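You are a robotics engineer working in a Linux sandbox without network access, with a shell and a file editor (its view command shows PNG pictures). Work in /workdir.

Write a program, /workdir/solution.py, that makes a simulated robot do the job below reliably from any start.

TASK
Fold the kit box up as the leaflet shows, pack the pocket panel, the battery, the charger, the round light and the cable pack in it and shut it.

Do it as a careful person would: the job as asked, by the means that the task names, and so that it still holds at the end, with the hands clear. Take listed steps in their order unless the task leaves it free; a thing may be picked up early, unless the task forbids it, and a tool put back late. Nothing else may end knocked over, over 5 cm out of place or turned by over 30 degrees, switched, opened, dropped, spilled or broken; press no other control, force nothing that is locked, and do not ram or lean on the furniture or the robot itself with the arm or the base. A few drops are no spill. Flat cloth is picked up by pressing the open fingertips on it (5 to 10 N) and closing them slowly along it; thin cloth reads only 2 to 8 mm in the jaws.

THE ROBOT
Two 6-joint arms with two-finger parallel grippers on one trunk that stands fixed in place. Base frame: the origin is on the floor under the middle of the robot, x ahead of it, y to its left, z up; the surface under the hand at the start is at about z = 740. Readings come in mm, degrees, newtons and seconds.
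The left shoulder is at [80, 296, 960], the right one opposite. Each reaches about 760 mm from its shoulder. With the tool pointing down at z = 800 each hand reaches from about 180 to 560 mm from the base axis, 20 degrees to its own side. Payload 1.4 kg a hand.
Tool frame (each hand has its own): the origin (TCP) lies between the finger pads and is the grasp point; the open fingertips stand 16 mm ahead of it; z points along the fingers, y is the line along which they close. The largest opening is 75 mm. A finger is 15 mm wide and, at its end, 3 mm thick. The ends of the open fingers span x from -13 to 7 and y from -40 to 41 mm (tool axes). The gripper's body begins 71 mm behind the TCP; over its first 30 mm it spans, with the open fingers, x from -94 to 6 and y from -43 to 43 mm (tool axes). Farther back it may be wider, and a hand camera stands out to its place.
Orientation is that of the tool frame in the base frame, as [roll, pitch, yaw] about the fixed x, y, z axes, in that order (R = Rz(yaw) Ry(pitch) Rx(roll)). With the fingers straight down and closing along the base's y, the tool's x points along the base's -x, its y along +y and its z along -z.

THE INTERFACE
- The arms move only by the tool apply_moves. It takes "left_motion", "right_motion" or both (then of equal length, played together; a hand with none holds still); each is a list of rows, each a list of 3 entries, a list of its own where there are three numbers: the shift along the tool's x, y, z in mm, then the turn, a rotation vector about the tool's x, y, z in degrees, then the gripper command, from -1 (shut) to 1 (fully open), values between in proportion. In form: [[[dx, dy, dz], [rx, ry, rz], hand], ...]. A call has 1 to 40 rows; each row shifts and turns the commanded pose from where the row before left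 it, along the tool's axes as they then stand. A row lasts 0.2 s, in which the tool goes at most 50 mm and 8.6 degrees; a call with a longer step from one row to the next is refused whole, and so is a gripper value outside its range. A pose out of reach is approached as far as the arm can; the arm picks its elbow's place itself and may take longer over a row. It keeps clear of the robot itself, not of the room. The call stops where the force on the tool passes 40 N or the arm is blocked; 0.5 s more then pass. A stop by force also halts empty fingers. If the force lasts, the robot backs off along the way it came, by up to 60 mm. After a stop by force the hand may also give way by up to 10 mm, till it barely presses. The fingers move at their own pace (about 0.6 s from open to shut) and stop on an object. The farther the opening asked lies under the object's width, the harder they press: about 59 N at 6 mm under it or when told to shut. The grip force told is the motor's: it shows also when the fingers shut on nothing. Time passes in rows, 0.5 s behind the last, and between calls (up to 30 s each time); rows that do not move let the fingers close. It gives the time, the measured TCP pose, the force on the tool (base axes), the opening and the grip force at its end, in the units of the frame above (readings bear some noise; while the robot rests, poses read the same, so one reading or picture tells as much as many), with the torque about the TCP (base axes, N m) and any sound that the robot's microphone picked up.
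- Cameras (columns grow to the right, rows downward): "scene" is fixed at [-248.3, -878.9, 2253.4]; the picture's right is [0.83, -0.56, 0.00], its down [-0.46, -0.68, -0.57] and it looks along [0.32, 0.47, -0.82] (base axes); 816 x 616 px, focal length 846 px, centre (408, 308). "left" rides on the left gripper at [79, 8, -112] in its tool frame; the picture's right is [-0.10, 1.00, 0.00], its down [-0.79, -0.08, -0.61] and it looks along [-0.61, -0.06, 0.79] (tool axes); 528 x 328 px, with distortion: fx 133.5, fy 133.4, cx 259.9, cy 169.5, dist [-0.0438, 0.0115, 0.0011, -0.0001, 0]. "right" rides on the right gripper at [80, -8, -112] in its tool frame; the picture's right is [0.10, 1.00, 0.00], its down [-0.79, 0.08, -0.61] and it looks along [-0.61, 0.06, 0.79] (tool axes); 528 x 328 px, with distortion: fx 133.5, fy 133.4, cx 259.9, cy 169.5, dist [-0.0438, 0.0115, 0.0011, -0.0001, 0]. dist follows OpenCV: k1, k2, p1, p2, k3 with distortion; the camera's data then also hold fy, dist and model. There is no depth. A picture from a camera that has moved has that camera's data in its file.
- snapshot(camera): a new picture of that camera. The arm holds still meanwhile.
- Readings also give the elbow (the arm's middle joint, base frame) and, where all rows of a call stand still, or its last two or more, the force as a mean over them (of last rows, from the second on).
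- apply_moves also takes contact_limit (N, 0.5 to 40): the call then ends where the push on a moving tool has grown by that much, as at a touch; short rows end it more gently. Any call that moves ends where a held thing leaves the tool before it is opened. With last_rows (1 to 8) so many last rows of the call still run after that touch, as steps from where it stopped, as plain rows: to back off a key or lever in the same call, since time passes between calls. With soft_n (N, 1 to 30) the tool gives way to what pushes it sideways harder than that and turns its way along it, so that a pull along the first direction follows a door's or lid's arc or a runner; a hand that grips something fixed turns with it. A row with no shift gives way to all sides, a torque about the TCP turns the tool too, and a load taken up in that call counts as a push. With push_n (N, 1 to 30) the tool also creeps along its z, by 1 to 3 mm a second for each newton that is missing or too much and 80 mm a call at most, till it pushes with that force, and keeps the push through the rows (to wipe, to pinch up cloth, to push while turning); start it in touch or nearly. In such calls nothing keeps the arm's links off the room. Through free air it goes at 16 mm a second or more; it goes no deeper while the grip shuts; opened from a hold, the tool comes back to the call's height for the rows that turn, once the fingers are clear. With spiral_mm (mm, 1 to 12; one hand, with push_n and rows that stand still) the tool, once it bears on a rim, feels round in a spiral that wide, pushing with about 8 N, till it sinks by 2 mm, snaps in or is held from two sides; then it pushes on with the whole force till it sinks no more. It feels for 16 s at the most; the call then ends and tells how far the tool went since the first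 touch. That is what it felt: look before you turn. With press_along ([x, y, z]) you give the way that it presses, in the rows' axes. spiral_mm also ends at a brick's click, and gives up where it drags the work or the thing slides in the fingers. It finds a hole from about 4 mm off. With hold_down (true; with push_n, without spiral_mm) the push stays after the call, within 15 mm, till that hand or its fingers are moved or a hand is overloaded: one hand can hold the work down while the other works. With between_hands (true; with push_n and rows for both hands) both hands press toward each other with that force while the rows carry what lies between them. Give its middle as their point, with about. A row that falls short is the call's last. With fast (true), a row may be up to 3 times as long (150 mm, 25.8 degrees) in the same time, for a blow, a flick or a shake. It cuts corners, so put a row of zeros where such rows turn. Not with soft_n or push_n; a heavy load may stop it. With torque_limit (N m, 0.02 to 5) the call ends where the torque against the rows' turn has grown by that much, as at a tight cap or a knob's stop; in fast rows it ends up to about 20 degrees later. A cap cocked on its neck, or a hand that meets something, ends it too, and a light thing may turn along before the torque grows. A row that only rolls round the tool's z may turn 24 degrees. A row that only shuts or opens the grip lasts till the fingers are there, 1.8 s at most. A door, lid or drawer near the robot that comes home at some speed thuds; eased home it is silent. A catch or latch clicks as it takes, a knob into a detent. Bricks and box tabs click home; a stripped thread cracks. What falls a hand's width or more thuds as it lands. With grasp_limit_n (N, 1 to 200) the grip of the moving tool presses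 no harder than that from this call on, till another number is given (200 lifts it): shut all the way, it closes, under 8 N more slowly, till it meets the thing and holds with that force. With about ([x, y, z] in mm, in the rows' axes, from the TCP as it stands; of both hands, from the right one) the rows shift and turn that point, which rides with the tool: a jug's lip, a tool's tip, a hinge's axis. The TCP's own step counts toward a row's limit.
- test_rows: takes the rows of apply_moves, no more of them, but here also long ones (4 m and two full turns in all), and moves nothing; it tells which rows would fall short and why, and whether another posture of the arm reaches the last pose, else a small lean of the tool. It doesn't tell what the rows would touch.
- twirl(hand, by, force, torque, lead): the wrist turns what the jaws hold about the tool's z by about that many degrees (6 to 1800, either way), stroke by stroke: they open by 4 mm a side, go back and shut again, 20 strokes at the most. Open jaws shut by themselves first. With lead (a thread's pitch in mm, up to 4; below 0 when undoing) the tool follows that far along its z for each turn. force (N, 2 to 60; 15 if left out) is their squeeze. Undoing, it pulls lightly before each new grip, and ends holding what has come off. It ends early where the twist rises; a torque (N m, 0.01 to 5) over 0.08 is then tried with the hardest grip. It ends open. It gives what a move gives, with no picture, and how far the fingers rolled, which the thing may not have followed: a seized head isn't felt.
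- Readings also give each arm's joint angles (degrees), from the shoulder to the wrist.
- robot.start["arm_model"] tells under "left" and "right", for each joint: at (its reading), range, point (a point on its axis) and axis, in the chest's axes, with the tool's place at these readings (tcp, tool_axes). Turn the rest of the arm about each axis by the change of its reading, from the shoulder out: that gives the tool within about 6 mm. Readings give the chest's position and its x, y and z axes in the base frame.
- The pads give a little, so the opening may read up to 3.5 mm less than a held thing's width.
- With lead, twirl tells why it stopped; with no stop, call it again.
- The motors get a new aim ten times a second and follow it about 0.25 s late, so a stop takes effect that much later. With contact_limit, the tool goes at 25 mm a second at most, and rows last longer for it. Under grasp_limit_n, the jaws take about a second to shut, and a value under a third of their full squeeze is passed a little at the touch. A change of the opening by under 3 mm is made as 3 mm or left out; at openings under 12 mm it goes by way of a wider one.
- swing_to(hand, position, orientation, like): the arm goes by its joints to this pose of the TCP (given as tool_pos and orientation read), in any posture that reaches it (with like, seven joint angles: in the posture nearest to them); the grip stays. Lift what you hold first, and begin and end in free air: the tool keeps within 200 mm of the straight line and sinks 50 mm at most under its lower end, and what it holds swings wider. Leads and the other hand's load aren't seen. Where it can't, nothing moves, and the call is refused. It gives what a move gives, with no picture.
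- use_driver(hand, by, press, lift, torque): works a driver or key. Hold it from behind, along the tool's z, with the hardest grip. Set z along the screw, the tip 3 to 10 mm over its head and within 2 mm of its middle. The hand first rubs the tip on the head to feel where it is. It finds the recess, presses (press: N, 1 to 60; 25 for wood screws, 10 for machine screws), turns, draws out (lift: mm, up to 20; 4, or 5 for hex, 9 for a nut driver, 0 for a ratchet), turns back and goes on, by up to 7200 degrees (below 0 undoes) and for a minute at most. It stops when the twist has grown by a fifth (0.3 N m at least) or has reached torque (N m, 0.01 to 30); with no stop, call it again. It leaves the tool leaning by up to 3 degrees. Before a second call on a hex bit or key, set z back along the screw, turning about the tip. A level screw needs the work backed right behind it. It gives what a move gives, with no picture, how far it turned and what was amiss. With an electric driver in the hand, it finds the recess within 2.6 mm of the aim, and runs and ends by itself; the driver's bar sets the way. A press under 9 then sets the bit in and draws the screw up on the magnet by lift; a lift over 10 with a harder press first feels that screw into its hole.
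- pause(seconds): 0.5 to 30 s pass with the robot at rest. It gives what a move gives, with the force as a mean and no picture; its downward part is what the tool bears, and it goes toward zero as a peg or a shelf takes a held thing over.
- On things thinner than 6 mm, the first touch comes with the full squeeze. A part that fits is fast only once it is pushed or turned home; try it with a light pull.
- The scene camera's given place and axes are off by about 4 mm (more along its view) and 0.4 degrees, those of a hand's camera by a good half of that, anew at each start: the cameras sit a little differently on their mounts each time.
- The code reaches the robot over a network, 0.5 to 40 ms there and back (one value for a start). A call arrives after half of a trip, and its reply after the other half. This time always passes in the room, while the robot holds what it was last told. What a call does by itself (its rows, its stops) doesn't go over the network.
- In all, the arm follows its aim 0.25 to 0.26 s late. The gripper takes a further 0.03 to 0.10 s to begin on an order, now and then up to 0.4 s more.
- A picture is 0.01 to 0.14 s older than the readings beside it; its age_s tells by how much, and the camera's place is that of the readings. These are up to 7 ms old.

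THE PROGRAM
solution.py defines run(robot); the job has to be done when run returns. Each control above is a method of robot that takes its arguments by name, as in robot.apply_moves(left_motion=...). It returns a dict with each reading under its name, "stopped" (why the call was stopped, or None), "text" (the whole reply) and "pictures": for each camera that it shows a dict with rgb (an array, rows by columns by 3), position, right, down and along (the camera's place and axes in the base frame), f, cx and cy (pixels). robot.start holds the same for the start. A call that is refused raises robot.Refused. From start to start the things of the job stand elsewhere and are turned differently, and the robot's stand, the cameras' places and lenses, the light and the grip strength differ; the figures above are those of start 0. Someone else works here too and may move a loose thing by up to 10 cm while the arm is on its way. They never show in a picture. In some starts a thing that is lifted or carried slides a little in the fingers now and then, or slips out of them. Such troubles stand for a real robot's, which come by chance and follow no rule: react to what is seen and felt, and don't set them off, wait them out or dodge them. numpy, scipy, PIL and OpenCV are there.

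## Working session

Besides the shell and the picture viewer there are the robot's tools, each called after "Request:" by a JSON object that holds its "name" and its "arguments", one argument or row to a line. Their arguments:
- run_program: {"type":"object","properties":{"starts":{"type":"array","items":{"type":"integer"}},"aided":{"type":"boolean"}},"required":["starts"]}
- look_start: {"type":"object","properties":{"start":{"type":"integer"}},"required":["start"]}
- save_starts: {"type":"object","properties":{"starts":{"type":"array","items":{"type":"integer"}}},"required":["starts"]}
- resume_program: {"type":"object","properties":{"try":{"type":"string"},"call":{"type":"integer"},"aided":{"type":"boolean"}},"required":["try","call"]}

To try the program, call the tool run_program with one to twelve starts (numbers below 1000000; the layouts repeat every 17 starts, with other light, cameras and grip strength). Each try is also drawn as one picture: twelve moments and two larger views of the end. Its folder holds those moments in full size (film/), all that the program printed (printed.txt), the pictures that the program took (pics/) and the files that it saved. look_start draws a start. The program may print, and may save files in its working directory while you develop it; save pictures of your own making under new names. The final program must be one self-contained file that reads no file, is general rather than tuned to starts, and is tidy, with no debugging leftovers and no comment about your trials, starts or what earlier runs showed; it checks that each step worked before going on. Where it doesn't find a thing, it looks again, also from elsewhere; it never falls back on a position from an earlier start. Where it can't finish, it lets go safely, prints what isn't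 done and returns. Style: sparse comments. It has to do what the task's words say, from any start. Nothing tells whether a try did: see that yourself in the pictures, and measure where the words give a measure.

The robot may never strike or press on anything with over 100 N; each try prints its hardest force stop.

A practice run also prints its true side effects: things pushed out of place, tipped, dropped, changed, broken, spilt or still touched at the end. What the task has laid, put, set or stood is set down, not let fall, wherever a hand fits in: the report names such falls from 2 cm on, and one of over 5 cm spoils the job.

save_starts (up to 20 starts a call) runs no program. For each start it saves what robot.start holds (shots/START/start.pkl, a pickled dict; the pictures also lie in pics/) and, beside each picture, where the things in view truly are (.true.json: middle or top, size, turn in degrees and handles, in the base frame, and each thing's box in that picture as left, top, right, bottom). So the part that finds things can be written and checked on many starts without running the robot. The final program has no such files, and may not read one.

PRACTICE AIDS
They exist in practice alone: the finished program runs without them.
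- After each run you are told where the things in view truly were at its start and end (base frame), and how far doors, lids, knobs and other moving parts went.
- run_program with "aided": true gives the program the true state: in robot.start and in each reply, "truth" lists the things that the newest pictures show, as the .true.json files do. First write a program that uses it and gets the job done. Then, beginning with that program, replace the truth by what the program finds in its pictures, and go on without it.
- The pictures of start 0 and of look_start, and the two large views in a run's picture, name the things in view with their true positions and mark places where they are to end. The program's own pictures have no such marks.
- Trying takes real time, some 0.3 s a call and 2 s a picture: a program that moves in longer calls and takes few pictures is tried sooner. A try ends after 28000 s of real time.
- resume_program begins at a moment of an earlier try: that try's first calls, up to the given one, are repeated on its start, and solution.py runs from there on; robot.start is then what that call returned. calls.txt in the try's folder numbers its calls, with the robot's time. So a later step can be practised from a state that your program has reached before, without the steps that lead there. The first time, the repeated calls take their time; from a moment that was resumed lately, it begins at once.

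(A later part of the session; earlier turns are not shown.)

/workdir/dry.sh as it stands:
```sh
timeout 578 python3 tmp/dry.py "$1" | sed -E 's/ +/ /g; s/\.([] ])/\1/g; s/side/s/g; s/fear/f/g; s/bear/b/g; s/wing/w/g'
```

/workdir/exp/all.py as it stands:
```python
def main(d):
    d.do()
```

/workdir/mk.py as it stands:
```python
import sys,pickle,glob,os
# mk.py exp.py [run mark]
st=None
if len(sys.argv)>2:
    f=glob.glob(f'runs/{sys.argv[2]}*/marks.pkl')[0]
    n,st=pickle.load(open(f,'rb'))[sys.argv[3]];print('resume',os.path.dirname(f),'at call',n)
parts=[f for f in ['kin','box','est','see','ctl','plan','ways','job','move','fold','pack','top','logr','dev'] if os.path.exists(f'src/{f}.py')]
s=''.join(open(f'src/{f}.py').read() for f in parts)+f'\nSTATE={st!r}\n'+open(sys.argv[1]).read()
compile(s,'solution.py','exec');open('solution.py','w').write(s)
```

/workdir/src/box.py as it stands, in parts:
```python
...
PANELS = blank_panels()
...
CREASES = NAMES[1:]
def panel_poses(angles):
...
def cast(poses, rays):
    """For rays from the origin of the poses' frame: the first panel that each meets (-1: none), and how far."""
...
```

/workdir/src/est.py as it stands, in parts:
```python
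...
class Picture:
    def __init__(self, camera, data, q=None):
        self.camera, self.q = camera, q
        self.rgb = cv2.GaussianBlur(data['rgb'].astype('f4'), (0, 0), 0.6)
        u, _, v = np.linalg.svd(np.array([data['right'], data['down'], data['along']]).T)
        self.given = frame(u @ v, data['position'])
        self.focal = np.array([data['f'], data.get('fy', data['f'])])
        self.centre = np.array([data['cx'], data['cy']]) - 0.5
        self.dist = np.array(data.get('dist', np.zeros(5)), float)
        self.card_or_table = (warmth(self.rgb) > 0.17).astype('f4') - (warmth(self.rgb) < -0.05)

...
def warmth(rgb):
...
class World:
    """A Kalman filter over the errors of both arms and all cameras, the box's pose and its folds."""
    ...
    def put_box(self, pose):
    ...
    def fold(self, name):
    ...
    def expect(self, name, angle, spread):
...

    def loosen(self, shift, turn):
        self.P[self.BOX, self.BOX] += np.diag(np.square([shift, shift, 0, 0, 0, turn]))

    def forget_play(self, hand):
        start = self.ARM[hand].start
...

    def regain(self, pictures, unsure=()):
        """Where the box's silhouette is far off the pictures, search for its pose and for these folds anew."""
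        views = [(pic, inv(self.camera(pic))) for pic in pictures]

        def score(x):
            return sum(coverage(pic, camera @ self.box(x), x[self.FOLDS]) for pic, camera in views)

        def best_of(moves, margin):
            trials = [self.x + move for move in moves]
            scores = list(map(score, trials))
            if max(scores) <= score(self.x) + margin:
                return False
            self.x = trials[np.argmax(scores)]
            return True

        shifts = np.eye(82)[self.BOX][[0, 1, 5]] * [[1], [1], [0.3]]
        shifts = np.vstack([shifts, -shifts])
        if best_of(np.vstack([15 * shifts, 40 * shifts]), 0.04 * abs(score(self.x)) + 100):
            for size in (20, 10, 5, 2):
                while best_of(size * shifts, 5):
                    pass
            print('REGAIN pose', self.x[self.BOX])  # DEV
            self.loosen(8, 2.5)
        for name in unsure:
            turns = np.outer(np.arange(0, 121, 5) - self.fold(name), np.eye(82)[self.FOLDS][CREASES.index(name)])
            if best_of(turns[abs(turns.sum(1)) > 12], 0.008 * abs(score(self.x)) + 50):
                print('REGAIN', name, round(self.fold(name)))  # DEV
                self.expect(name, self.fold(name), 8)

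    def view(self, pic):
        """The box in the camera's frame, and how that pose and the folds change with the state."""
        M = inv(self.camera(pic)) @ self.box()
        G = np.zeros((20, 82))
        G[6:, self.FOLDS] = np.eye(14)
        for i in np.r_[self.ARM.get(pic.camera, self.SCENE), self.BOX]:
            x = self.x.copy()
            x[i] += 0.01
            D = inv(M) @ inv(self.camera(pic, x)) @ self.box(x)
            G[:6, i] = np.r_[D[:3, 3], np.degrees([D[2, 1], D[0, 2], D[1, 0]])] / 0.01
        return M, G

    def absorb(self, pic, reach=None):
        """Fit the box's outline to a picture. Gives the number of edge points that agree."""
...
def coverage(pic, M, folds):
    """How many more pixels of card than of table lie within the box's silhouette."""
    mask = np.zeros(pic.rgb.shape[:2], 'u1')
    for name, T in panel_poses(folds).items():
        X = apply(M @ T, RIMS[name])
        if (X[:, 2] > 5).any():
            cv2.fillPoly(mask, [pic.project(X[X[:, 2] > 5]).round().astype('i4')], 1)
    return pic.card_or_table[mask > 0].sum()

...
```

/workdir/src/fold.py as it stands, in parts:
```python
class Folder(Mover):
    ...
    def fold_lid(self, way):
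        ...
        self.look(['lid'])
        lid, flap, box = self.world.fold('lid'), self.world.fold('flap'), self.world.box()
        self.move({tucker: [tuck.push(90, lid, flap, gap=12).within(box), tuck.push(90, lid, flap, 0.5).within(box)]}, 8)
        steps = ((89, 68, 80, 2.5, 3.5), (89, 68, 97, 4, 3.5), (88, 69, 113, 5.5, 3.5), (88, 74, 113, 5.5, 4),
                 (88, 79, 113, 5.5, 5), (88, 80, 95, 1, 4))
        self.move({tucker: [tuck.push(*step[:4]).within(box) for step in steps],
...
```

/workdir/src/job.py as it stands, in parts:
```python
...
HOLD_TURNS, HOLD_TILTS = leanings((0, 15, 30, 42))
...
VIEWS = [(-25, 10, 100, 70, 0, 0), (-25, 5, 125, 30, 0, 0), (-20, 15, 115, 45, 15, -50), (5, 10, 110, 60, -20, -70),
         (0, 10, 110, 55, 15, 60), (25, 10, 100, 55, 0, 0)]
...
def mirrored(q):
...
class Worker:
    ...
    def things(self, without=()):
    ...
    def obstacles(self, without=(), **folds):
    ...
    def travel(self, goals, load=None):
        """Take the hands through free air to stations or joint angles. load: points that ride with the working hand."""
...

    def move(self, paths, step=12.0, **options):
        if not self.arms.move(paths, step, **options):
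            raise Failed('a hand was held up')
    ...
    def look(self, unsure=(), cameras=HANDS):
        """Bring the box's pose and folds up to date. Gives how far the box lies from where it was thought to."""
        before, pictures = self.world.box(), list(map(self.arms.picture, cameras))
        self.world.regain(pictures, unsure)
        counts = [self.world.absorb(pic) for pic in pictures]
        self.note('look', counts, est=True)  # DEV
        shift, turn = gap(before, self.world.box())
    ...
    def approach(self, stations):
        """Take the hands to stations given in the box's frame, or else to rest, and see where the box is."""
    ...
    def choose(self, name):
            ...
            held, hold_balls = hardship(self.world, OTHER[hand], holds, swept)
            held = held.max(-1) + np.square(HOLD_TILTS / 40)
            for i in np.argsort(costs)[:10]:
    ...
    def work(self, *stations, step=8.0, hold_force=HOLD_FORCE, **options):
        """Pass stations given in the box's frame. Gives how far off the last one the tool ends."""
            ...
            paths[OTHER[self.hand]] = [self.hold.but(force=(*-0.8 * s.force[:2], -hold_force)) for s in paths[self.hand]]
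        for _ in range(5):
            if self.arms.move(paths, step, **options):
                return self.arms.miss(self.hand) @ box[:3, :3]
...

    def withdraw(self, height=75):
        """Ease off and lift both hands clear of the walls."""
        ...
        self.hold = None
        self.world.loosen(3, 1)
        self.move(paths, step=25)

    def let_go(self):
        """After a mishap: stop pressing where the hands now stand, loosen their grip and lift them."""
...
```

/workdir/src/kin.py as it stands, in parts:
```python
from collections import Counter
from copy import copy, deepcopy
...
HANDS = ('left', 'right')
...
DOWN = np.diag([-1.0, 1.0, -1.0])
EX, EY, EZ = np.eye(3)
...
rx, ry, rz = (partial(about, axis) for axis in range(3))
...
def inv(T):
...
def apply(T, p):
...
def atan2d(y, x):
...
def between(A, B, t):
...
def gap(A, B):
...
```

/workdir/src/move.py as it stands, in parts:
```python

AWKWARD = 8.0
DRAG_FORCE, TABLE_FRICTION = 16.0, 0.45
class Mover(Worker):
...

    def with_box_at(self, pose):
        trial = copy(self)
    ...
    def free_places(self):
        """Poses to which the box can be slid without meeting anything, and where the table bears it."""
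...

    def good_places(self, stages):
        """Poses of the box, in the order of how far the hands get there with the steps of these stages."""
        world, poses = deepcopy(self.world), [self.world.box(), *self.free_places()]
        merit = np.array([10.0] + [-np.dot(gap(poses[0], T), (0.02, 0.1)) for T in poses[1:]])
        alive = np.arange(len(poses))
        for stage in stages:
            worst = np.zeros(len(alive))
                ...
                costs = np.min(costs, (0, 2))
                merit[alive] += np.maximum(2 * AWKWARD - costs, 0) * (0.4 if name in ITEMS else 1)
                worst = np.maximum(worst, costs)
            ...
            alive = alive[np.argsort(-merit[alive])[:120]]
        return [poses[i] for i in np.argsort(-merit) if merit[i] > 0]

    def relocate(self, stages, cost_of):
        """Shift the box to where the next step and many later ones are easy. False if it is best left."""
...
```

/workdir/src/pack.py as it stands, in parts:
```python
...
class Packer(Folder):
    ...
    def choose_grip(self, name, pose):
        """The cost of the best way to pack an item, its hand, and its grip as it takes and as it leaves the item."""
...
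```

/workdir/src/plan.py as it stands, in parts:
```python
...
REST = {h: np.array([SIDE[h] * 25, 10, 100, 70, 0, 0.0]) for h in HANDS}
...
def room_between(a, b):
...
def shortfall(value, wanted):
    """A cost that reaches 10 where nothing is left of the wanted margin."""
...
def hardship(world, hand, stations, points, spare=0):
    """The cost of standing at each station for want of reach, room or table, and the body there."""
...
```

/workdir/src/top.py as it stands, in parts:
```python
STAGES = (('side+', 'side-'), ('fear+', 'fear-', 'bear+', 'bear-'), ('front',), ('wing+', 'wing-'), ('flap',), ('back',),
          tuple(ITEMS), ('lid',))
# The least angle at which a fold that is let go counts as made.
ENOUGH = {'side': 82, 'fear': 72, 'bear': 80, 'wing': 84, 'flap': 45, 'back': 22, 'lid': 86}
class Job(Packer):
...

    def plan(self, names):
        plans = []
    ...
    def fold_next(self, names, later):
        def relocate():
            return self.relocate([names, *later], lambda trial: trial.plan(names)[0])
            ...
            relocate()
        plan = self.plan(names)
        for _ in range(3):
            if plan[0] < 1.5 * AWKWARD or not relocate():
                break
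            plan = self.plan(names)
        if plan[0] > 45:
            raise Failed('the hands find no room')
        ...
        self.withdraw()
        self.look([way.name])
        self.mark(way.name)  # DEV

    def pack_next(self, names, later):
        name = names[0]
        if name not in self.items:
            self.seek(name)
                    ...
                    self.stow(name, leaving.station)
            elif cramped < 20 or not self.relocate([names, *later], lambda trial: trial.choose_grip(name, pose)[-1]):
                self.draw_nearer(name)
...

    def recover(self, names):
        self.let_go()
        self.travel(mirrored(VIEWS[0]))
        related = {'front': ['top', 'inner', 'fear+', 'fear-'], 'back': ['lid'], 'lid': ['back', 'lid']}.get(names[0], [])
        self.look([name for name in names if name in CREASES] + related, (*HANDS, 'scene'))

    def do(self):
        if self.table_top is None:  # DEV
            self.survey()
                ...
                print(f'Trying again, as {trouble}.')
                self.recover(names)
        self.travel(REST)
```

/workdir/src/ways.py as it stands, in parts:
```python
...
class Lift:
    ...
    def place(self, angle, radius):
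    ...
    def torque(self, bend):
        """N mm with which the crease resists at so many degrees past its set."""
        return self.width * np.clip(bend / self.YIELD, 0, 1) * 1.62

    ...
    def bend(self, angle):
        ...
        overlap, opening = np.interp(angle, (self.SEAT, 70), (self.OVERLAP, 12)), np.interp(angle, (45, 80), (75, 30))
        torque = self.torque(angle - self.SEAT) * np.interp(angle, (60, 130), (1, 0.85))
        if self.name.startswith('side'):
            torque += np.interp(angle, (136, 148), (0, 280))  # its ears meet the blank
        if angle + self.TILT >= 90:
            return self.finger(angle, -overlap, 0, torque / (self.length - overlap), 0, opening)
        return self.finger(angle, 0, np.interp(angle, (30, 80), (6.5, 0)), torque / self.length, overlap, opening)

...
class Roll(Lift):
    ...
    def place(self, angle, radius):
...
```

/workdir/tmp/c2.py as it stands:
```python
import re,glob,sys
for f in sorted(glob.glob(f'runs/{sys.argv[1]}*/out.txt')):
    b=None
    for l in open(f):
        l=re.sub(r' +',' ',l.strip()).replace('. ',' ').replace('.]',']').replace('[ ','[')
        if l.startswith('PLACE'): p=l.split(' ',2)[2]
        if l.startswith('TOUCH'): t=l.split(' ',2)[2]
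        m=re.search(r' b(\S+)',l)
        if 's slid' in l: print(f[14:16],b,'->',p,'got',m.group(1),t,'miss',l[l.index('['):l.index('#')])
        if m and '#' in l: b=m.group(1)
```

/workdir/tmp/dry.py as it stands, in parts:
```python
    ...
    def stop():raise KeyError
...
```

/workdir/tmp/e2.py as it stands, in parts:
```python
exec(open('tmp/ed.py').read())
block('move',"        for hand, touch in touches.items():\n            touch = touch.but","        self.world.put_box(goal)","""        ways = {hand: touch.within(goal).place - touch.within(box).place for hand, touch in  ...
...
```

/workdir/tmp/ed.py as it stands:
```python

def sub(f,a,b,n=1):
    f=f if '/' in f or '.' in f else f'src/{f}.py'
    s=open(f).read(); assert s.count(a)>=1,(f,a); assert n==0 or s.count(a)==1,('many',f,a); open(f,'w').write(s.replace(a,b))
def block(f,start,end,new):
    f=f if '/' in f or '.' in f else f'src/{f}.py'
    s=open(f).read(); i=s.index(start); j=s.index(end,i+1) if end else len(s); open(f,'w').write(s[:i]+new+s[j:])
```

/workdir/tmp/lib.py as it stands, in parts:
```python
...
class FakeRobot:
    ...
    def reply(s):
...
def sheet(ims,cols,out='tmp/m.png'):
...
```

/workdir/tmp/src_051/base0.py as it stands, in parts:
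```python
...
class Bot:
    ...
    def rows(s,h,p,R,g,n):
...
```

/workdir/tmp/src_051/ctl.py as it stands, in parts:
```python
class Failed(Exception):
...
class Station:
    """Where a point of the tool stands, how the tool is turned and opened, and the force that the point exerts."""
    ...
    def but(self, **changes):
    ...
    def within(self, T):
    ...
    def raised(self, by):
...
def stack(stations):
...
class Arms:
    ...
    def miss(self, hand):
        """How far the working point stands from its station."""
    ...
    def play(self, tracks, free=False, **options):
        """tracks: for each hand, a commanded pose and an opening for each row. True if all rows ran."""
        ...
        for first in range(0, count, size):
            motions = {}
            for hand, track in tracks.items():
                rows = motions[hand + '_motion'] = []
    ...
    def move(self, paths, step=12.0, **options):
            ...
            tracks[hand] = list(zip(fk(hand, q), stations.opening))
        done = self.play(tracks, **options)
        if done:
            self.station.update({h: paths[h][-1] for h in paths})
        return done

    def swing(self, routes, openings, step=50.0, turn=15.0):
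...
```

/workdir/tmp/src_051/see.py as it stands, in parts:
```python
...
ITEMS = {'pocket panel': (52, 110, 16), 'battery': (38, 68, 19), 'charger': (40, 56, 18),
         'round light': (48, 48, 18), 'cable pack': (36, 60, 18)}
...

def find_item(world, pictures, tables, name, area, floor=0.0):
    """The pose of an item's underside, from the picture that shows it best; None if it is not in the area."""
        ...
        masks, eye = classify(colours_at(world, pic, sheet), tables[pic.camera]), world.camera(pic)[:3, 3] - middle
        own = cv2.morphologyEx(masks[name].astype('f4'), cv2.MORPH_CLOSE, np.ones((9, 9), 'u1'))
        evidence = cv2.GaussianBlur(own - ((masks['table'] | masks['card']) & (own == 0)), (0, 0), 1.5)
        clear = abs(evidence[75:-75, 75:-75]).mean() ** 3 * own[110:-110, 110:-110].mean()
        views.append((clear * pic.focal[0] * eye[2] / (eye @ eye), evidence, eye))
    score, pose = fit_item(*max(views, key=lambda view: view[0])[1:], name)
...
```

Request:
{"name": "run_program", "arguments": {
  "starts": [52,53],
  "aided": true
}}

```text
start 52: the program ran to its end; ended at 134 s after 74 calls; force stops 0; side effects: none; picture: runs/057_start52/film.png
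truly, at the start (base frame, mm): kit box middle [459.0, 45.0, 741.0], turned 162.0 degrees; pocket panel middle [685.0, -296.0, 748.0], turned -27.0 degrees; kit box inside top [459.0, 43.0, 743.0], turned 162.0 degrees; battery middle [479.0, -503.0, 749.0], turned 75.0 degrees; charger middle [672.0, 298.0, 749.0], turned 32.0 degrees; round light middle [516.0, 393.0, 749.0], turned 165.0 degrees; cable pack middle [565.0, 468.0, 749.0], turned 86.0 degrees; kit box right front ear middle [375.0, 197.0, 741.0], turned to -0.0 degrees (shut 90.0, open 0.0); kit box right side middle [338.0, 85.0, 741.0], turned to 0.0 degrees (shut 90.0, open 0.0); kit box front wall middle [497.0, 157.0, 741.0], turned to -0.0 degrees (shut 90.0, open 0.0); kit box wall top middle [506.0, 186.0, 741.0], turned to -0.0 degrees (shut 90.0, open 0.0); kit box inner wall middle [515.0, 214.0, 741.0], turned to -0.0 degrees (shut 90.0, open 0.0); kit box right back ear middle [301.0, -26.0, 741.0], turned to 0.0 degrees (shut 90.0, open 0.0); kit box lid flap middle [352.0, -277.0, 741.0], turned to 0.0 degrees (shut 90.0, open 0.0); kit box back wall middle [422.0, -67.0, 741.0], turned to -0.0 degrees (shut 90.0, open 0.0); kit box left front ear middle [618.0, 116.0, 741.0], turned to -0.0 degrees (shut 90.0, open 0.0)
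truly, at the end (base frame, mm): kit box middle [442.0, 53.0, 741.0], turned 166.0 degrees; pocket panel middle [685.0, -296.0, 748.0], turned -27.0 degrees; kit box inside top [442.0, 51.0, 743.0], turned 166.0 degrees; battery middle [479.0, -503.0, 749.0], turned 75.0 degrees; charger middle [672.0, 298.0, 749.0], turned 32.0 degrees; round light middle [516.0, 393.0, 749.0], turned 165.0 degrees; cable pack middle [565.0, 468.0, 749.0], turned 86.0 degrees; kit box left lid wing middle [497.0, -204.0, 742.0], turned to 0.3 degrees (shut 90.0, open 0.0); kit box lid middle [384.0, -171.0, 741.0], turned to -0.0 degrees (shut 90.0, open 0.0); kit box right side middle [318.0, 85.0, 742.0], turned to 0.4 degrees (shut 90.0, open 0.0); kit box lid flap middle [357.0, -276.0, 742.0], turned to 0.3 degrees (shut 90.0, open 0.0); kit box front wall middle [472.0, 167.0, 742.0], turned to 0.1 degrees (shut 90.0, open 0.0); kit box back wall middle [413.0, -62.0, 742.0], turned to 0.0 degrees (shut 90.0, open 0.0); kit box left back ear middle [537.0, -93.0, 742.0], turned to 0.2 degrees (shut 90.0, open 0.0); kit box right front ear middle [348.0, 199.0, 742.0], turned to 0.0 degrees (shut 90.0, open 0.0); kit box right back ear middle [289.0, -29.0, 742.0], turned to 0.3 degrees (shut 90.0, open 0.0)
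truly, parts that move: kit box right front ear turns from 90 (shut) to 0 (open) degrees: -0 at the start, -0 to -0 on the way, 0 at the end; kit box right side turns from 90 (shut) to 0 (open) degrees: 0 at the start, 0 to 0.4 on the way, 0.4 at the end; kit box front wall turns from 90 (shut) to 0 (open) degrees: -0 at the start, -0 to 0.2 on the way, 0.1 at the end; kit box wall top turns from 90 (shut) to 0 (open) degrees: -0 at the start, -0 to -0 on the way, -0 at the end; kit box inner wall turns from 90 (shut) to 0 (open) degrees: -0 at the start, -0 to -0 on the way, -0 at the end; kit box right back ear turns from 90 (shut) to 0 (open) degrees: 0 at the start, 0 to 0.3 on the way, 0.3 at the end; kit box lid flap turns from 90 (shut) to 0 (open) degrees: 0 at the start, 0 to 0.3 on the way, 0.3 at the end; kit box back wall turns from 90 (shut) to 0 (open) degrees: -0 at the start, -0 to -0 on the way, 0 at the end

start 53: the program ran to its end; ended at 57 s after 25 calls; force stops 1, the hardest at 40 N; side effects: kb box is still touched; kb box lid is still touched; picture: runs/057_start53/film.png
truly, at the start (base frame, mm): kit box middle [449.0, 128.0, 741.0], turned -172.0 degrees; pocket panel middle [702.0, -287.0, 748.0], turned 114.0 degrees; kit box inside top [449.0, 126.0, 743.0], turned -172.0 degrees; battery middle [467.0, -313.0, 749.0], turned 8.0 degrees; charger middle [600.0, 473.0, 749.0], turned 151.0 degrees; round light middle [467.0, 512.0, 749.0], turned 149.0 degrees; cable pack middle [373.0, 399.0, 749.0], turned -176.0 degrees; kit box lid flap middle [494.0, -209.0, 741.0], turned to 0.0 degrees (shut 90.0, open 0.0); kit box right lid wing middle [363.0, -121.0, 741.0], turned to 0.0 degrees (shut 90.0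, open 0.0); kit box inner wall middle [425.0, 304.0, 741.0], turned to -0.0 degrees (shut 90.0, open 0.0); kit box right front ear middle [306.0, 227.0, 741.0], turned to -0.0 degrees (shut 90.0, open 0.0); kit box lid middle [480.0, -101.0, 741.0], turned to 0.0 degrees (shut 90.0, open 0.0); kit box wall top middle [429.0, 275.0, 741.0], turned to -0.0 degrees (shut 90.0, open 0.0); kit box front wall middle [433.0, 245.0, 741.0], turned to -0.0 degrees (shut 90.0, open 0.0); kit box right back ear middle [337.0, -6.0, 741.0], turned to 0.0 degrees (shut 90.0, open 0.0)
truly, at the end (base frame, mm): kit box middle [429.0, 107.0, 741.0], turned -161.0 degrees; pocket panel middle [702.0, -287.0, 748.0], turned 114.0 degrees; kit box inside top [430.0, 105.0, 743.0], turned -161.0 degrees; battery middle [467.0, -313.0, 749.0], turned 8.0 degrees; charger middle [600.0, 473.0, 749.0], turned 151.0 degrees; round light middle [467.0, 512.0, 749.0], turned 149.0 degrees; cable pack middle [373.0, 399.0, 749.0], turned -176.0 degrees; kit box lid middle [506.0, -111.0, 741.0], turned to 0.0 degrees (shut 90.0, open 0.0); kit box right side middle [308.0, 64.0, 742.0], turned to 0.2 degrees (shut 90.0, open 0.0); kit box right lid wing middle [396.0, -154.0, 742.0], turned to 0.2 degrees (shut 90.0, open 0.0); kit box right front ear middle [269.0, 175.0, 742.0], turned to 0.1 degrees (shut 90.0, open 0.0); kit box front wall middle [390.0, 218.0, 742.0], turned to 0.0 degrees (shut 90.0, open 0.0); kit box lid flap middle [542.0, -214.0, 742.0], turned to 0.3 degrees (shut 90.0, open 0.0); kit box wall top middle [380.0, 246.0, 742.0], turned to -0.0 degrees (shut 90.0, open 0.0); kit box back wall middle [468.0, -5.0, 741.0], turned to -0.0 degrees (shut 90.0, open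 0.0); kit box inner wall middle [370.0, 274.0, 742.0], turned to -0.0 degrees (shut 90.0, open 0.0)
truly, parts that move: kit box lid flap turns from 90 (shut) to 0 (open) degrees: 0 at the start, 0 to 0.3 on the way, 0.3 at the end; kit box right lid wing turns from 90 (shut) to 0 (open) degrees: 0 at the start, 0 to 0.2 on the way, 0.2 at the end; kit box inner wall turns from 90 (shut) to 0 (open) degrees: -0 at the start, -0 to -0 on the way, -0 at the end; kit box right front ear turns from 90 (shut) to 0 (open) degrees: -0 at the start, -0 to 0.1 on the way, 0.1 at the end; kit box lid turns from 90 (shut) to 0 (open) degrees: 0 at the start, 0 to 0 on the way, 0 at the end; kit box wall top turns from 90 (shut) to 0 (open) degrees: -0 at the start, -0 to -0 on the way, -0 at the end; kit box front wall turns from 90 (shut) to 0 (open) degrees: -0 at the start, -0 to -0 on the way, 0 at the end; kit box right back ear turns from 90 (shut) to 0 (open) degrees: 0 at the start, 0 to 0 on the way, 0 at the end
```

```bash
cd /workdir; python3 tmp/c2.py 057; tail -n2 runs/057*/out.txt | cut -c1-200
```

```text
==> runs/057_start52/out.txt <==
134s look [291, 178, 240] #74 b442,53,-14  | est [438.9  54.9 -13.9] 
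real 230 cpu 67

==> runs/057_start53/out.txt <==
FAILED a hand was held up ['slide', 'move']
real 92 cpu 34Traceback (most recent call last):
  File "/workdir/tmp/c2.py", line 9, in <module>
    if 's slid' in l: print(f[14:16],b,'->',p,'got',m.group(1),t,'miss',l[l.index('['):l.index('#')])
                                            ^
NameError: name 'p' is not defined
```

```bash
cd /workdir; sed -i "s/if l.startswith('PLACE'): p=l.split(' ',2)\[2\]/if 'PLACE' in l: p=l[l.index('PLACE'):].split(' ',2)[2]/" tmp/c2.py; python3 tmp/c2.py 057; tail -n5 runs/057_start53/out.txt | cut -c1-200; sed -n '/def tow/,/def with_box/p' tmp/src_051/*.py | head -70
```

```text
52 459,45,-18 -> 12 0.45 [390 70 -8] got 405,67,-11 [-60 0] [60 -240] miss [-7 4 0] [-0 0 0] [5 -1 9] [1 -2 8] 
52 405,67,-11 -> 12 0.45 [458 46 -18] got 450,50,-15 [-60 0] [60 -240] miss [2 -0 -0] [6 -0 0] [-6 1 10] [-4 2 6] 
52 450,50,-16 -> 18 0.45 [390 70 -8] got 397,71,-10 [-60 0] [60 -240] miss [-16 9 -1] [-2 3 0] [8 -2 12] [4 -1 10] 
52 397,71,-10 -> 18 0.45 [458 46 -18] got 446,52,-15 [-60 0] [60 -240] miss [-3 3 -2] [1 2 -0] [-10 3 17] [-6 4 12] 
52 447,52,-15 -> 18 0.3 [390 70 -8] got 410,65,-11 [-60 0] [60 -240] miss [5 2 -2] [7 -3 0] [9 -2 17] [6 -2 14] 
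52 409,66,-11 -> 18 0.3 [458 46 -18] got 441,53,-14 [-60 0] [60 -240] miss [-10 6 -1] [-0 3 -0] [-8 3 16] [-4 2 8] 
TOUCH 0 [-60.  60.] [ -60. -240.]
50s look [323, 293] #23 b449,128,8  | est [446.3 126.9   7.6] 
!! 25 stopped in row 14 (left hand): the force on the tool passed its limit at 40 N (the readings are from after the stop); the commanded pose is now the measured one []
FAILED a hand was held up ['slide', 'move']
real 92 cpu 34
    def toward(self, goal, t):
        mixed = {key: value + (vars(goal)[key] - value) * t for key, value in vars(self).items()}
        return Station(**mixed).but(R=self.R @ rot(rotvec(self.R.T @ goal.R) * t))


def stack(stations):
    return Station(**{key: [vars(s)[key] for s in stations] for key in vars(stations[0])})


def postures(world, hand, station):
    """The joints as they stand at a station, and as they must be commanded for its force."""
    q = world.joints_for(hand, station.pose())
    T, points, axes = chain(hand, q)
    at = T[..., :3, 3] + (T[..., :3, :3] @ station.point[..., None])[..., 0]
    torques = (np.cross(at[..., None, :] - points, station.force[..., None, :]) * axes).sum(-1) / 1000
    return q, q + torques * (GIVE + FLEX)


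class Arms:
    """Moves the tools to true poses, by way of the world's picture of the arms' errors."""

    def __init__(self, robot, world):
        self.robot, self.world, self.reply = robot, world, robot.start
        self.command = {h: read_pose(self.reply, h) for h in HANDS}
        self.opening = {h: min(75.0, self.width(h)) for h in HANDS}
        self.settled = {h: 1 for h in HANDS}
        self.station = {h: None for h in HANDS}
        self.heard = ''

    def joints(self, hand):
        q = ik(hand, read_pose(self.reply, hand))
        return q - FLEX / GIVE * (self.commanded(hand) - q)

    def commanded(self, hand):
        return ik(hand, self.command[hand])

    def pose(self, hand):
        return self.world.tool(hand, self.joints(hand))

    def aim(self, hand):
        if self.station[hand]:
            return self.station[hand]
        T = self.world.tool(hand, self.commanded(hand))
        return Station(apply(T, TIP), T[:3, :3], self.opening[hand])

    def miss(self, hand):
        """How far the working point stands from its station."""
        aim = self.aim(hand)
        return apply(self.pose(hand), aim.point) - aim.place

    def force(self, hand):
        return np.array(self.reply[hand + '_ft_force'])

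    def width(self, hand):
        return self.reply[hand + '_grip_width']

    def lost_grip(self):
        return 'left the tool' in (self.reply.get('stopped') or '')

    def picture(self, camera):
        data = self.robot.snapshot(camera=camera)['pictures'][camera]
        return Picture(camera, data, self.joints(camera) if camera in HANDS else None)

    def wait(self, seconds):
        self.reply = self.robot.pause(seconds=seconds)
        self.heard += self.reply.get('heard') or ''

    def play(self, tracks, free=False, **options):
        """tracks: for each hand, a commanded pose and an opening for each row. True if all rows ran."""
        count = len(next(iter(tracks.values())))
```

```bash
cd /workdir; cp -r src tmp/src_056; cat > tmp/e3.py <<'EOF'
exec(open('tmp/ed.py').read())
block('move',"AWKWARD = 8.0","    def with_box_at",'''AWKWARD = 5.0


class Mover(Worker):
    """Shifts the box on the table to where the hands can work on it."""

    def choose_touches(self, goal):
        """For each hand a station on the flat blank, such that both can drag it to the goal."""
        touches = Station(BLANK_SPOTS[:, None, None] + np.outer((0, 70), EZ), HOLD_TURNS[:, None], 0)
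        options = []
        for hand in HANDS:
            costs, balls = zip(*[hardship(self.world, hand, touches.within(T), self.things()) for T in (self.world.box(), goal)])
            costs, balls = np.max(costs, (0, 3)) + np.square(HOLD_TILTS / 30), np.concatenate(balls, 2)
            options.append([(costs[i, j], balls[i, j], Station(spot, HOLD_TURNS[j], 0))
                            for i, spot in enumerate(BLANK_SPOTS) for j in np.argsort(costs[i])[:6]])
        pairs = [(a[0] + b[0] + shortfall(np.linalg.norm(a[2].place - b[2].place), 250), a, b) for a, b in product(*options)]
        best = (45, None)
        for cost, a, b in sorted(pairs, key=lambda pair: pair[0]):
            if cost < best[0]:
                cost += 2 * shortfall(room_between(a[1], b[1]).min(), 45)
                best = min(best, (cost, dict(zip(HANDS, (a[2], b[2])))), key=lambda pair: pair[0])
        if not best[1]:
            raise Failed('the hands find no room to shift the box')
        print('TOUCH', round(best[0]), *[s.place[:2] for s in best[1].values()])  # DEV
        return best[1]

    def slide(self, goal):
        """Drag the flat blank under the shut fingertips of both hands."""
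        touches, paths = self.choose_touches(goal), {}
        self.approach({hand: s.raised(70) for hand, s in touches.items()})
        box = self.world.box()
        self.move({hand: [s.within(box) for s in (touch.raised(10), touch, touch.but(force=-6 * EZ))]
                   for hand, touch in touches.items()})
        for hand, touch in touches.items():
            touch = touch.but(place=touch.place + self.arms.miss(hand) @ box[:3, :3])
            way = touch.within(goal).place - touch.within(box).place
            force = 4.5 * way / max(np.linalg.norm(way), 10) - 7 * EZ
            paths[hand] = [touch.within(between(box, goal, t)).but(force=force) for t in np.linspace(0, 1, 5)]
        self.move(paths, 8)
        self.note('slid', *[self.arms.miss(h).round() for h in HANDS], *[self.arms.force(h).round() for h in HANDS])  # DEV
        self.world.put_box(between(box, goal, 0.7))
        self.world.loosen(12, 4)

    def tow(self, goal, walls):
        """Move the box by one of these raised walls."""
        grips, extra, plans = [], [], []
        for wall, along, flip, lean in product(walls, (-45, 0, 45), (-1, 1), (0, -15, 15, -30, 30)):
            grips.append(Station(PANELS[wall][1] + (0, along, 26), rz(90 * flip) @ ry(lean) @ DOWN, 36))
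            extra.append(abs(lean) / 10 + along / 60)
        stations = stack([stack([grip, grip.raised(50)]) for grip in grips])
        for hand in HANDS:
            costs = extra + np.max([hardship(self.world, hand, stations.within(T), self.with_box_at(T).obstacles(walls))[0]
                                    for T in (self.world.box(), goal)], (0, 2))
            plans.append((costs.min(), hand, costs.argmin()))
        cost, self.hand, best = min(plans)
        grip, shut = grips[best], grips[best].but(opening=0)
        print('TOUCH', round(cost), self.hand, grip.place)  # DEV
        if cost > 45:
            raise Failed('the hands find no room to shift the box')
        self.approach({self.hand: grip.raised(50)})
        if self.work(grip.raised(30), grip, step=12)[2] > 7:
            raise Failed('a finger came down on the wall')
        way = inv(self.world.box()) @ goal
        self.work(*[shut] * 5, *[shut.within(between(np.eye(4), way, t)) for t in (0.3, 0.7, 1)], *[grip.within(way)] * 4, step=12)
        self.note('slid', self.arms.miss(self.hand))  # DEV
        self.world.put_box(goal)
        self.world.loosen(6, 3)

''')
block('move',"    def good_places","        for stage in stages:",'''    def good_places(self, stages):
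        """Poses of the box, in the order of how far the hands get there with the steps of these stages."""
        world, poses = deepcopy(self.world), self.free_places()
        merit = np.array([-np.dot(gap(world.box(), T), (0.01, 0.04)) for T in poses])
        alive = np.arange(len(poses))
''')
block('move',"    def relocate",None,'''    def relocate(self, stages, cost_of, cost):
        """Shift the box to where the next step costs less than now, and many later ones are easy. False if it is best left."""
        cost, goal = min(cost - 2, 45), None
        for pose in self.good_places(stages)[:12]:
            cost, goal = min((cost, goal), (cost_of(self.with_box_at(pose)), pose), key=lambda pair: pair[0])
            if goal is pose and cost < 0.8 * AWKWARD:
                break
        if goal is None:
            return False
        print('PLACE', round(cost), np.r_[goal[:2, 3], atan2d(goal[1, 0], goal[0, 0])].round())  # DEV
        if walls := [name for name in ('side+', 'side-') if self.world.fold(name) > 75]:
            self.tow(goal, walls)
        else:
            self.slide(goal)
        self.withdraw()
        self.look(cameras=(*HANDS, 'scene'))
        return True
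''')
sub('move',"        return [poses[i] for i in np.argsort(-merit) if merit[i] > 0]","        return [poses[i] for i in np.argsort(-merit)]")
sub('move',"merit[alive] += np.maximum(2 * AWKWARD - costs, 0) * (0.4 if name in ITEMS else 1)","merit[alive] += np.interp(costs, (0, 2 * AWKWARD, 50), (14, 4, 0)) * (0.4 if name in ITEMS else 1)")
block('top',"        def relocate():","        if plan[0] > 45:",'''        plan = self.plan(names)
        for _ in range(3):
            if plan[0] < AWKWARD or not self.relocate([names, *later], lambda trial: trial.plan(names)[0], plan[0]):
                break
            plan = self.plan(names)
''')
sub('top',"lambda trial: trial.choose_grip(name, pose)[-1]):","lambda trial: trial.choose_grip(name, pose)[-1], cramped):")
sub('job',"held = held.max(-1) + np.square(HOLD_TILTS / 40)","held = held.max(-1) + np.square(HOLD_TILTS / 40) + shortfall(holds.place[..., 0, 0] - self.world.table_edge, 80)")

# carry on after a false lost grip
block('job',"        for _ in range(5):\n            if self.arms.move","    def withdraw",'''        self.move(paths, step, yielding=True, **options)
        return self.arms.miss(self.hand) @ box[:3, :3]

''')
block('ctl',"    def lost_grip","    def picture",'')
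sub('ctl',"""    def move(self, paths, step=12.0, **options):
        \"\"\"paths: for each hand, as many stations to pass on straight lines.\"\"\"""","""    def move(self, paths, step=12.0, yielding=False, **options):
        \"\"\"paths: for each hand, as many stations to pass on straight lines.

        Card that yields between the fingers reads as a lost grip; with yielding, the move then goes on.
        \"\"\"""")
sub('ctl',"""        done = self.play(tracks, **options)
        if done:
            self.station.update({h: paths[h][-1] for h in paths})
        return done
""","""        if self.play(tracks, **options):
            self.station.update({h: paths[h][-1] for h in paths})
            return True
        if yielding and (stop := re.search(r'row (\\d+).*left the tool', self.reply['stopped'] or '')):
            rest = {h: rows[h][self.rows_sent + int(stop[1]) + 1:] or rows[h][-1:] for h in paths}
            return self.move(rest, step + 1, yielding, **options)
        return False
""")
sub('ctl',"            motions = {}\n","            motions, self.rows_sent = {}, first\n")
sub('ctl',"        self.heard = ''\n","        self.heard, self.rows_sent = '', 0\n")
sub('kin',"from collections import Counter","import re\nfrom collections import Counter")

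# estimator
block('est',"        shifts = np.eye(82)[self.BOX]","    def view(self, pic):",'''        shifts = np.eye(82)[self.BOX][[0, 1, 5]] * [[1], [1], [0.3]]
        shifts, before = np.vstack([shifts, -shifts]), self.x
        for size in (40, 20, 10, 5, 2):
            while best_of(size * shifts, 5):
                pass
        self.loosen(8, 2.5)
        for name in unsure:
            turns = np.outer(np.arange(-10, 116, 5) - self.fold(name), np.eye(82)[self.FOLDS][CREASES.index(name)])
            if best_of(turns[abs(turns.sum(1)) > 8], 0.004 * abs(score(self.x)) + 50):
                self.expect(name, self.fold(name), 8)
        return abs(self.x - before).max() > 8

    def update(self, pictures, unsure):
        """Take in pictures, starting from what is known or from a new search, whichever explains more edges."""
        afresh = deepcopy(self)
        counts = list(map(self.absorb, pictures))
        if afresh.regain(pictures, unsure):
            other = list(map(afresh.absorb, pictures))
            if abs(afresh.x - self.x).max() > 6: print('REGAIN' if sum(other) > sum(counts) + 10 else 'regain', counts, other, afresh.x[self.BOX][[0, 1, 5]].round(), [(n, round(afresh.fold(n))) for n in unsure if abs(afresh.fold(n) - self.fold(n)) > 6])  # DEV
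            if sum(other) > sum(counts) + 10:
                self.x, self.P, counts = afresh.x, afresh.P, other
        return counts

''')
sub('est','''"""Where the box's silhouette is far off the pictures, search for its pose and for these folds anew."""''','''"""Search for the box's pose and for these folds by its silhouette. True if they come out far off."""''')
sub('est',"def regain(self, pictures, unsure=()):","def regain(self, pictures, unsure):")
sub('est',"""        self.card_or_table = (warmth(self.rgb) > 0.17).astype('f4') - (warmth(self.rgb) < -0.05)""",
"""        warm = warmth(self.rgb)
        self.cardness = np.select([warm > 0.17, warm < -0.05, self.rgb[..., 2] > 110], [1, -1, -0.4])""")
sub('est',"pic.card_or_table","pic.cardness")
sub('est',"than of table lie","than of background lie")
sub('job',"""        self.world.regain(pictures, unsure)
        counts = [self.world.absorb(pic) for pic in pictures]
""","""        counts = self.world.update(pictures, unsure)
""")
EOF
python3 tmp/e3.py; grep -o "stopped[^\[]*left the tool[^\[]*" -h runs/*/out.txt | sed -E 's/[0-9]+/N/g' | sort | uniq -c; sed -n "/MARK battery/,/MARK round/p" runs/056_start53/out.txt | sed -E 's/\| est.*//; s/ +/ /g' | cut -c1-150 | head -22
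```

```text
      6 stopped in row N (left hand): the held thing left the tool; the commanded pose is now the measured one 
MARK battery 271
GRIP charger left 6.9 40 -24
charg 0.8 632s sight [598. 469. 740. 151.] true [600.0, 473.0, 749.0] 151.0 #273 b380,89,14 F [-1.9 -0. -0.2] w75
634s around [ 0.1 -0. -1.9] #274 b380,89,14 F [2.3 0.2 0.1] w75
638s lifted [ 0.5 0. -1.9] #275 b380,89,14 F [-5.1 -0.5 -0.3] w39
645s look [133, 27] #278 b380,89,14 
charg 0.86 645s sight [421. 138. 811.8 15. ] true [424.0, 138.0, 822.0] 15.0 #279 b380,89,14 F [ 1.1 -0.6 0.2] w39
slid -2.3
649s laid [-0.6 1. 0.7] [-1.7 1.4 -1.2] #281 b380,89,14 F [ 0.8 -0. 4.7] w39
charg 0.86 652s sight [423. 121. 743. 12.] true [422.0, 137.0, 752.0] 14.0 #283 b380,89,14 F [ 0.1 -0.2 0.3] w75
MARK charger 283
GRIP charger left 5.4 56 0
charg 0.96 657s sight [420. 135. 743. 15.] true [422.0, 137.0, 752.0] 14.0 #285 b380,89,14 F [-3.5 2.2 -0.5] w75
659s around [ 1. -0.7 1.7] #286 b380,91,15 BW=39 F [ 1.5 -2.3 2.7] w75
662s lifted [-0.9 1.6 -2.6] #287 b380,91,15 F [ 1.2 -2.1 -1.4] w55
665s look [121, 47] #290 b380,91,15 
charg 0.95 665s sight [422. 137. 810.1 13. ] true [427.0, 137.0, 820.0] 15.0 #291 b380,91,15 F [ 0.4 -0.6 -1.2] w55
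slid 0.4
670s laid [-1.1 1. 0.3] [-2.4 0.6 1.5] #293 b380,91,15 F [ 0.8 -0.9 3.7] w55
charg 0.97 673s sight [423. 136. 743. 15.] true [425.0, 137.0, 752.0] 15.0 #295 b380,91,15 F [ 0.5 -1.6 -0.7] w75
MARK charger 295
GRIP round light left 0.0 48 0
```

```bash
cd /workdir; cat > tmp/e4.py <<'EOF'
exec(open('tmp/ed.py').read())
sub('ctl',"self.move(rest, step + 1, yielding","self.move(rest, step, yielding")
sub('ways',"        return self.width * np.clip(bend / self.YIELD, 0, 1) * 1.62","        return self.width * np.clip(bend / (self.YIELD + 0.6 * max(self.now - self.SEAT, 0)), 0, 1) * 1.62")
sub('ways',"torque = self.torque(angle - self.SEAT) *","torque = self.torque(angle - max(self.SEAT, self.now)) *")
sub('ways',"""  # its ears meet the blank
""","""  # its ears meet the blank
        elif self.name == 'flap':
            torque *= np.interp(angle, (75, 112), (1, 0.55))
""")
block('top',"# The least angle","    def plan(",'''# The least angle at which a fold that is let go counts as made, and the step after which it cannot be mended.
ENOUGH = {'side': (80, 'front'), 'fear': (72, 'front'), 'bear': (80, 'back'), 'wing': (87, 'back'), 'flap': (57, 'back'),
          'back': (22, 'lid'), 'lid': (86, None)}


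class Job(Packer):
    def left_to_do(self):
        """The steps still open, stage by stage."""
        for name in CREASES:
            least, lock = ENOUGH.get(name[:4], (None, None))
            if least and self.world.fold(name) >= least:
                self.finished.add(name)
            elif least and self.world.fold(name) < least - 4 and lock not in self.finished:
                self.finished.discard(name)
        return [names for stage in STAGES if (names := [name for name in stage if name not in self.finished])]

''')
sub('est',"""        self.P[self.BOX, self.BOX] += np.diag(np.square([shift, shift, 0, 0, 0, turn]))
""","""        self.P[self.BOX, self.BOX] += np.diag(np.square([shift, shift, 0, 0, 0, turn]))
        self.P[self.FOLDS, self.FOLDS] += np.diag(np.square(fold * (self.x[self.FOLDS] > 5)))
""")
sub('est',"def loosen(self, shift, turn):","def loosen(self, shift, turn, fold=0.0):")
sub('job',"        self.world.loosen(3, 1)\n","        self.world.loosen(3, 1, 1)\n")
block('top',"    def recover","    def do(",'''    def recover(self, names):
        self.let_go()
        self.world.loosen(8, 2, 4)
        self.travel(mirrored(VIEWS[0]))
        related = {'fear': ['side+', 'side-'], 'bear': ['side+', 'side-'], 'fron': ['top', 'inner'], 'back': ['lid'], 'lid': ['back']}
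        self.look(2 * [name for name in names + related.get(names[0][:4], []) if name in CREASES], (*HANDS, 'scene'))

''')
sub('fold',"""        lid, flap, box = self.world.fold('lid'), self.world.fold('flap'), self.world.box()
""","""        lid, flap, box = self.world.fold('lid'), self.world.fold('flap'), self.world.box()
        if lid < 50:
            raise Failed('a wing of the lid is caught on a wall')
""")
sub('see',"""        own = cv2.morphologyEx(masks[name].astype('f4'), cv2.MORPH_CLOSE, np.ones((9, 9), 'u1'))
        evidence = cv2.GaussianBlur(own - ((masks['table'] | masks['card']) & (own == 0)), (0, 0), 1.5)
""","""        own = cv2.morphologyEx(masks[name].astype('f4'), cv2.MORPH_CLOSE, np.ones((9, 9), 'u1'))
        ground = masks['table'] | masks['card'] & ~hidden_by_box(world, pic, sheet)
        evidence = cv2.GaussianBlur(own - (ground & (own == 0)), (0, 0), 1.5)
""")
sub('see',"def find_item(",'''def hidden_by_box(world, pic, sheet):
    camera = inv(world.camera(pic))
    rays = apply(camera, sheet[::5, ::5])
    _, far = cast([camera @ world.box() @ T for T in panel_poses(world.x[World.FOLDS]).values()], rays.reshape(-1, 3))
    hidden = cv2.dilate((far < 1).reshape(rays.shape[:2]).astype('u1'), np.ones((3, 3), 'u1'))
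    return cv2.resize(hidden, sheet.shape[:2]) > 0


def find_item(''')
EOF
python3 tmp/e4.py; sh dry.sh "[0,1,2,3,5,6]"
```

```text
0 [122s sim 486] s+:r3 s-:l3 f+:l0 f-:l0 PLACE 4 [376 130 -16] TOUCH -1 left [101.5 -45 27.5] b+:l4 b-:l2 front:l0 w+:r3 PLACE 3 [306 170 16] TOUCH -1 left [101.5 -45 27.5] w-:l3 flap:r0 back:r5 pock:r2 batt:r1 char:l1 roun:l1 cabl:l0 lid:r0 
1 [149s sim 517] s-:l1 PLACE 2 [376 -50 0] TOUCH -1 left [-101.5 -45 27.5] s+:r2 f+:l0 f-:r3 b+:r0 b-:r1 front:l0 w+:r2 PLACE 2 [418 50 8] TOUCH -1 left [-101.5 -45 27.5] w-:r2 flap:r0 PLACE 3 [390 70 8] TOUCH -1 left [-101.5 -45 27.5] back:r3 pock:r252 DRAG right 6.4 [-120 0 0] route cost 6.2 pock:r2 route right False 0 -10 [ 559 -290 806] route cost 41.9 batt:r3 char:l91 DRAG left 5.2 [-120 0 0] char:l1 roun:l0 cabl:l2 lid:r0 
2 [109s sim 521] s+:l4 PLACE 2 [418 70 32] TOUCH 2 left [101.5 0 27.5] s-:r1 f+:l0 f-:r1 b-:r0 PLACE 6 [460 190 -24] TOUCH -1 left [-101.5 -45 27.5] PLACE 2 [460 210 -24] TOUCH -1 left [-101.5 -45 27.5] b+:l2 PLACE 0 [432 130 -16] TOUCH -1 left [-101.5 -45 27.5] front:l0 w+:r2 PLACE 2 [376 90 16] TOUCH -1 left [-101.5 -45 27.5] w-:r1 flap:r0 back:r4 pock:r160 DRAG right 5.6 [-103.9 60 0 ] route cost 6.1 pock:r2 batt:r1 char:l8 roun:l0 cabl:l0 lid:r1 
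3 [80s sim 490] s+:l1 PLACE 4 [418 150 -16] TOUCH 0 left [101.5 0 27.5] s-:l3 f+:l0 f-:l0 b+:l2 b-:l0 front:l0 w+:r2 PLACE 2 [376 90 8] TOUCH -1 left [-101.5 -45 27.5] w-:r2 flap:r0 back:r3 pock:r104 DRAG right 3.4 [-69.3 -40 0 ] route cost 6.2 pock:r1 batt:r1 char:l6 roun:l0 cabl:l0 lid:r0 
5 [324s sim 528] s+:l6 PLACE 7 [362 50 -8] TOUCH 1 left [101.5 -45 27.5] s-:r7 f-:l1 b+:r0 b-:r4 b-:r0 PLACE 0 [334 50 -8] TOUCH -1 right [-101.5 -45 27.5] f+:l0 front:l0 w+:r1 PLACE 6 [362 150 0] TOUCH -1 right [-101.5 -45 27.5] w-:l5 flap:r0 back:r5 pock:r2 batt:r3 char:l10 roun:l0 cabl:l0 lid:r0 
6 [186s sim 502] s-:r1 PLACE 3 [ 418 -190 -164] TOUCH -1 right [-101.5 -45 27.5] s+:r2 f+:r0 f-:r1 b+:r0 b-:r1 front:r0 PLACE 1 [ 432 -190 -156] TOUCH -1 right [101.5 -45 27.5] w-:l1 w+:r5 flap:l0 PLACE 5 [ 404 -50 -164] TOUCH -1 right [101.5 -45 27.5] back:l4 pock:r0 batt:r1 char:l2 roun:l0 cabl:l0 lid:l0 route left False 6 -3 [445 162 894] route cost 20.3 
```

```bash
cd /workdir; cat > tmp/e5.py <<'EOF'
exec(open('tmp/ed.py').read())
sub('top',"""        self.look([way.name])
""","""        self.look([way.name])
        if not later:
            self.travel(REST)
            self.world.loosen(2, 1, 3)
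            self.look([way.name], (*HANDS, 'scene'))
""")
sub('top',"""                self.recover(names)
        self.travel(REST)
""","""                self.recover(names)


def run(robot):
    job = Job(robot)
    try:
        job.do()
        print('The box is folded, packed and shut.')
    except Failed as trouble:
        job.let_go()
        steps = [STEP_NAMES.get(name[:4], f'packing the {name}') for names in job.left_to_do() for name in names]
        print(f'Stopped, as {trouble}. Not done: {", ".join(dict.fromkeys(steps))}.')
""")
sub('top',"""

class Job(Packer):""","""STEP_NAMES = {'side': 'raising the sides', 'fear': 'turning the front ears in', 'bear': 'turning the back ears in',
              'fron': 'locking the front wall', 'wing': "folding the lid's wings", 'flap': "folding the lid's flap",
              'back': 'raising the back wall', 'lid': 'shutting the lid'}


class Job(Packer):""")
EOF
python3 tmp/e5.py; sed -n 1,14p src/top.py; python3 mk.py exp/all.py
```

```text
STAGES = (('side+', 'side-'), ('fear+', 'fear-', 'bear+', 'bear-'), ('front',), ('wing+', 'wing-'), ('flap',), ('back',),
          tuple(ITEMS), ('lid',))
# The least angle at which a fold that is let go counts as made, and the step after which it cannot be mended.
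ENOUGH = {'side': (80, 'front'), 'fear': (72, 'front'), 'bear': (80, 'back'), 'wing': (87, 'back'), 'flap': (57, 'back'),
          'back': (22, 'lid'), 'lid': (86, None)}
STEP_NAMES = {'side': 'raising the sides', 'fear': 'turning the front ears in', 'bear': 'turning the back ears in',
              'fron': 'locking the front wall', 'wing': "folding the lid's wings", 'flap': "folding the lid's flap",
              'back': 'raising the back wall', 'lid': 'shutting the lid'}


class Job(Packer):
    def left_to_do(self):
```

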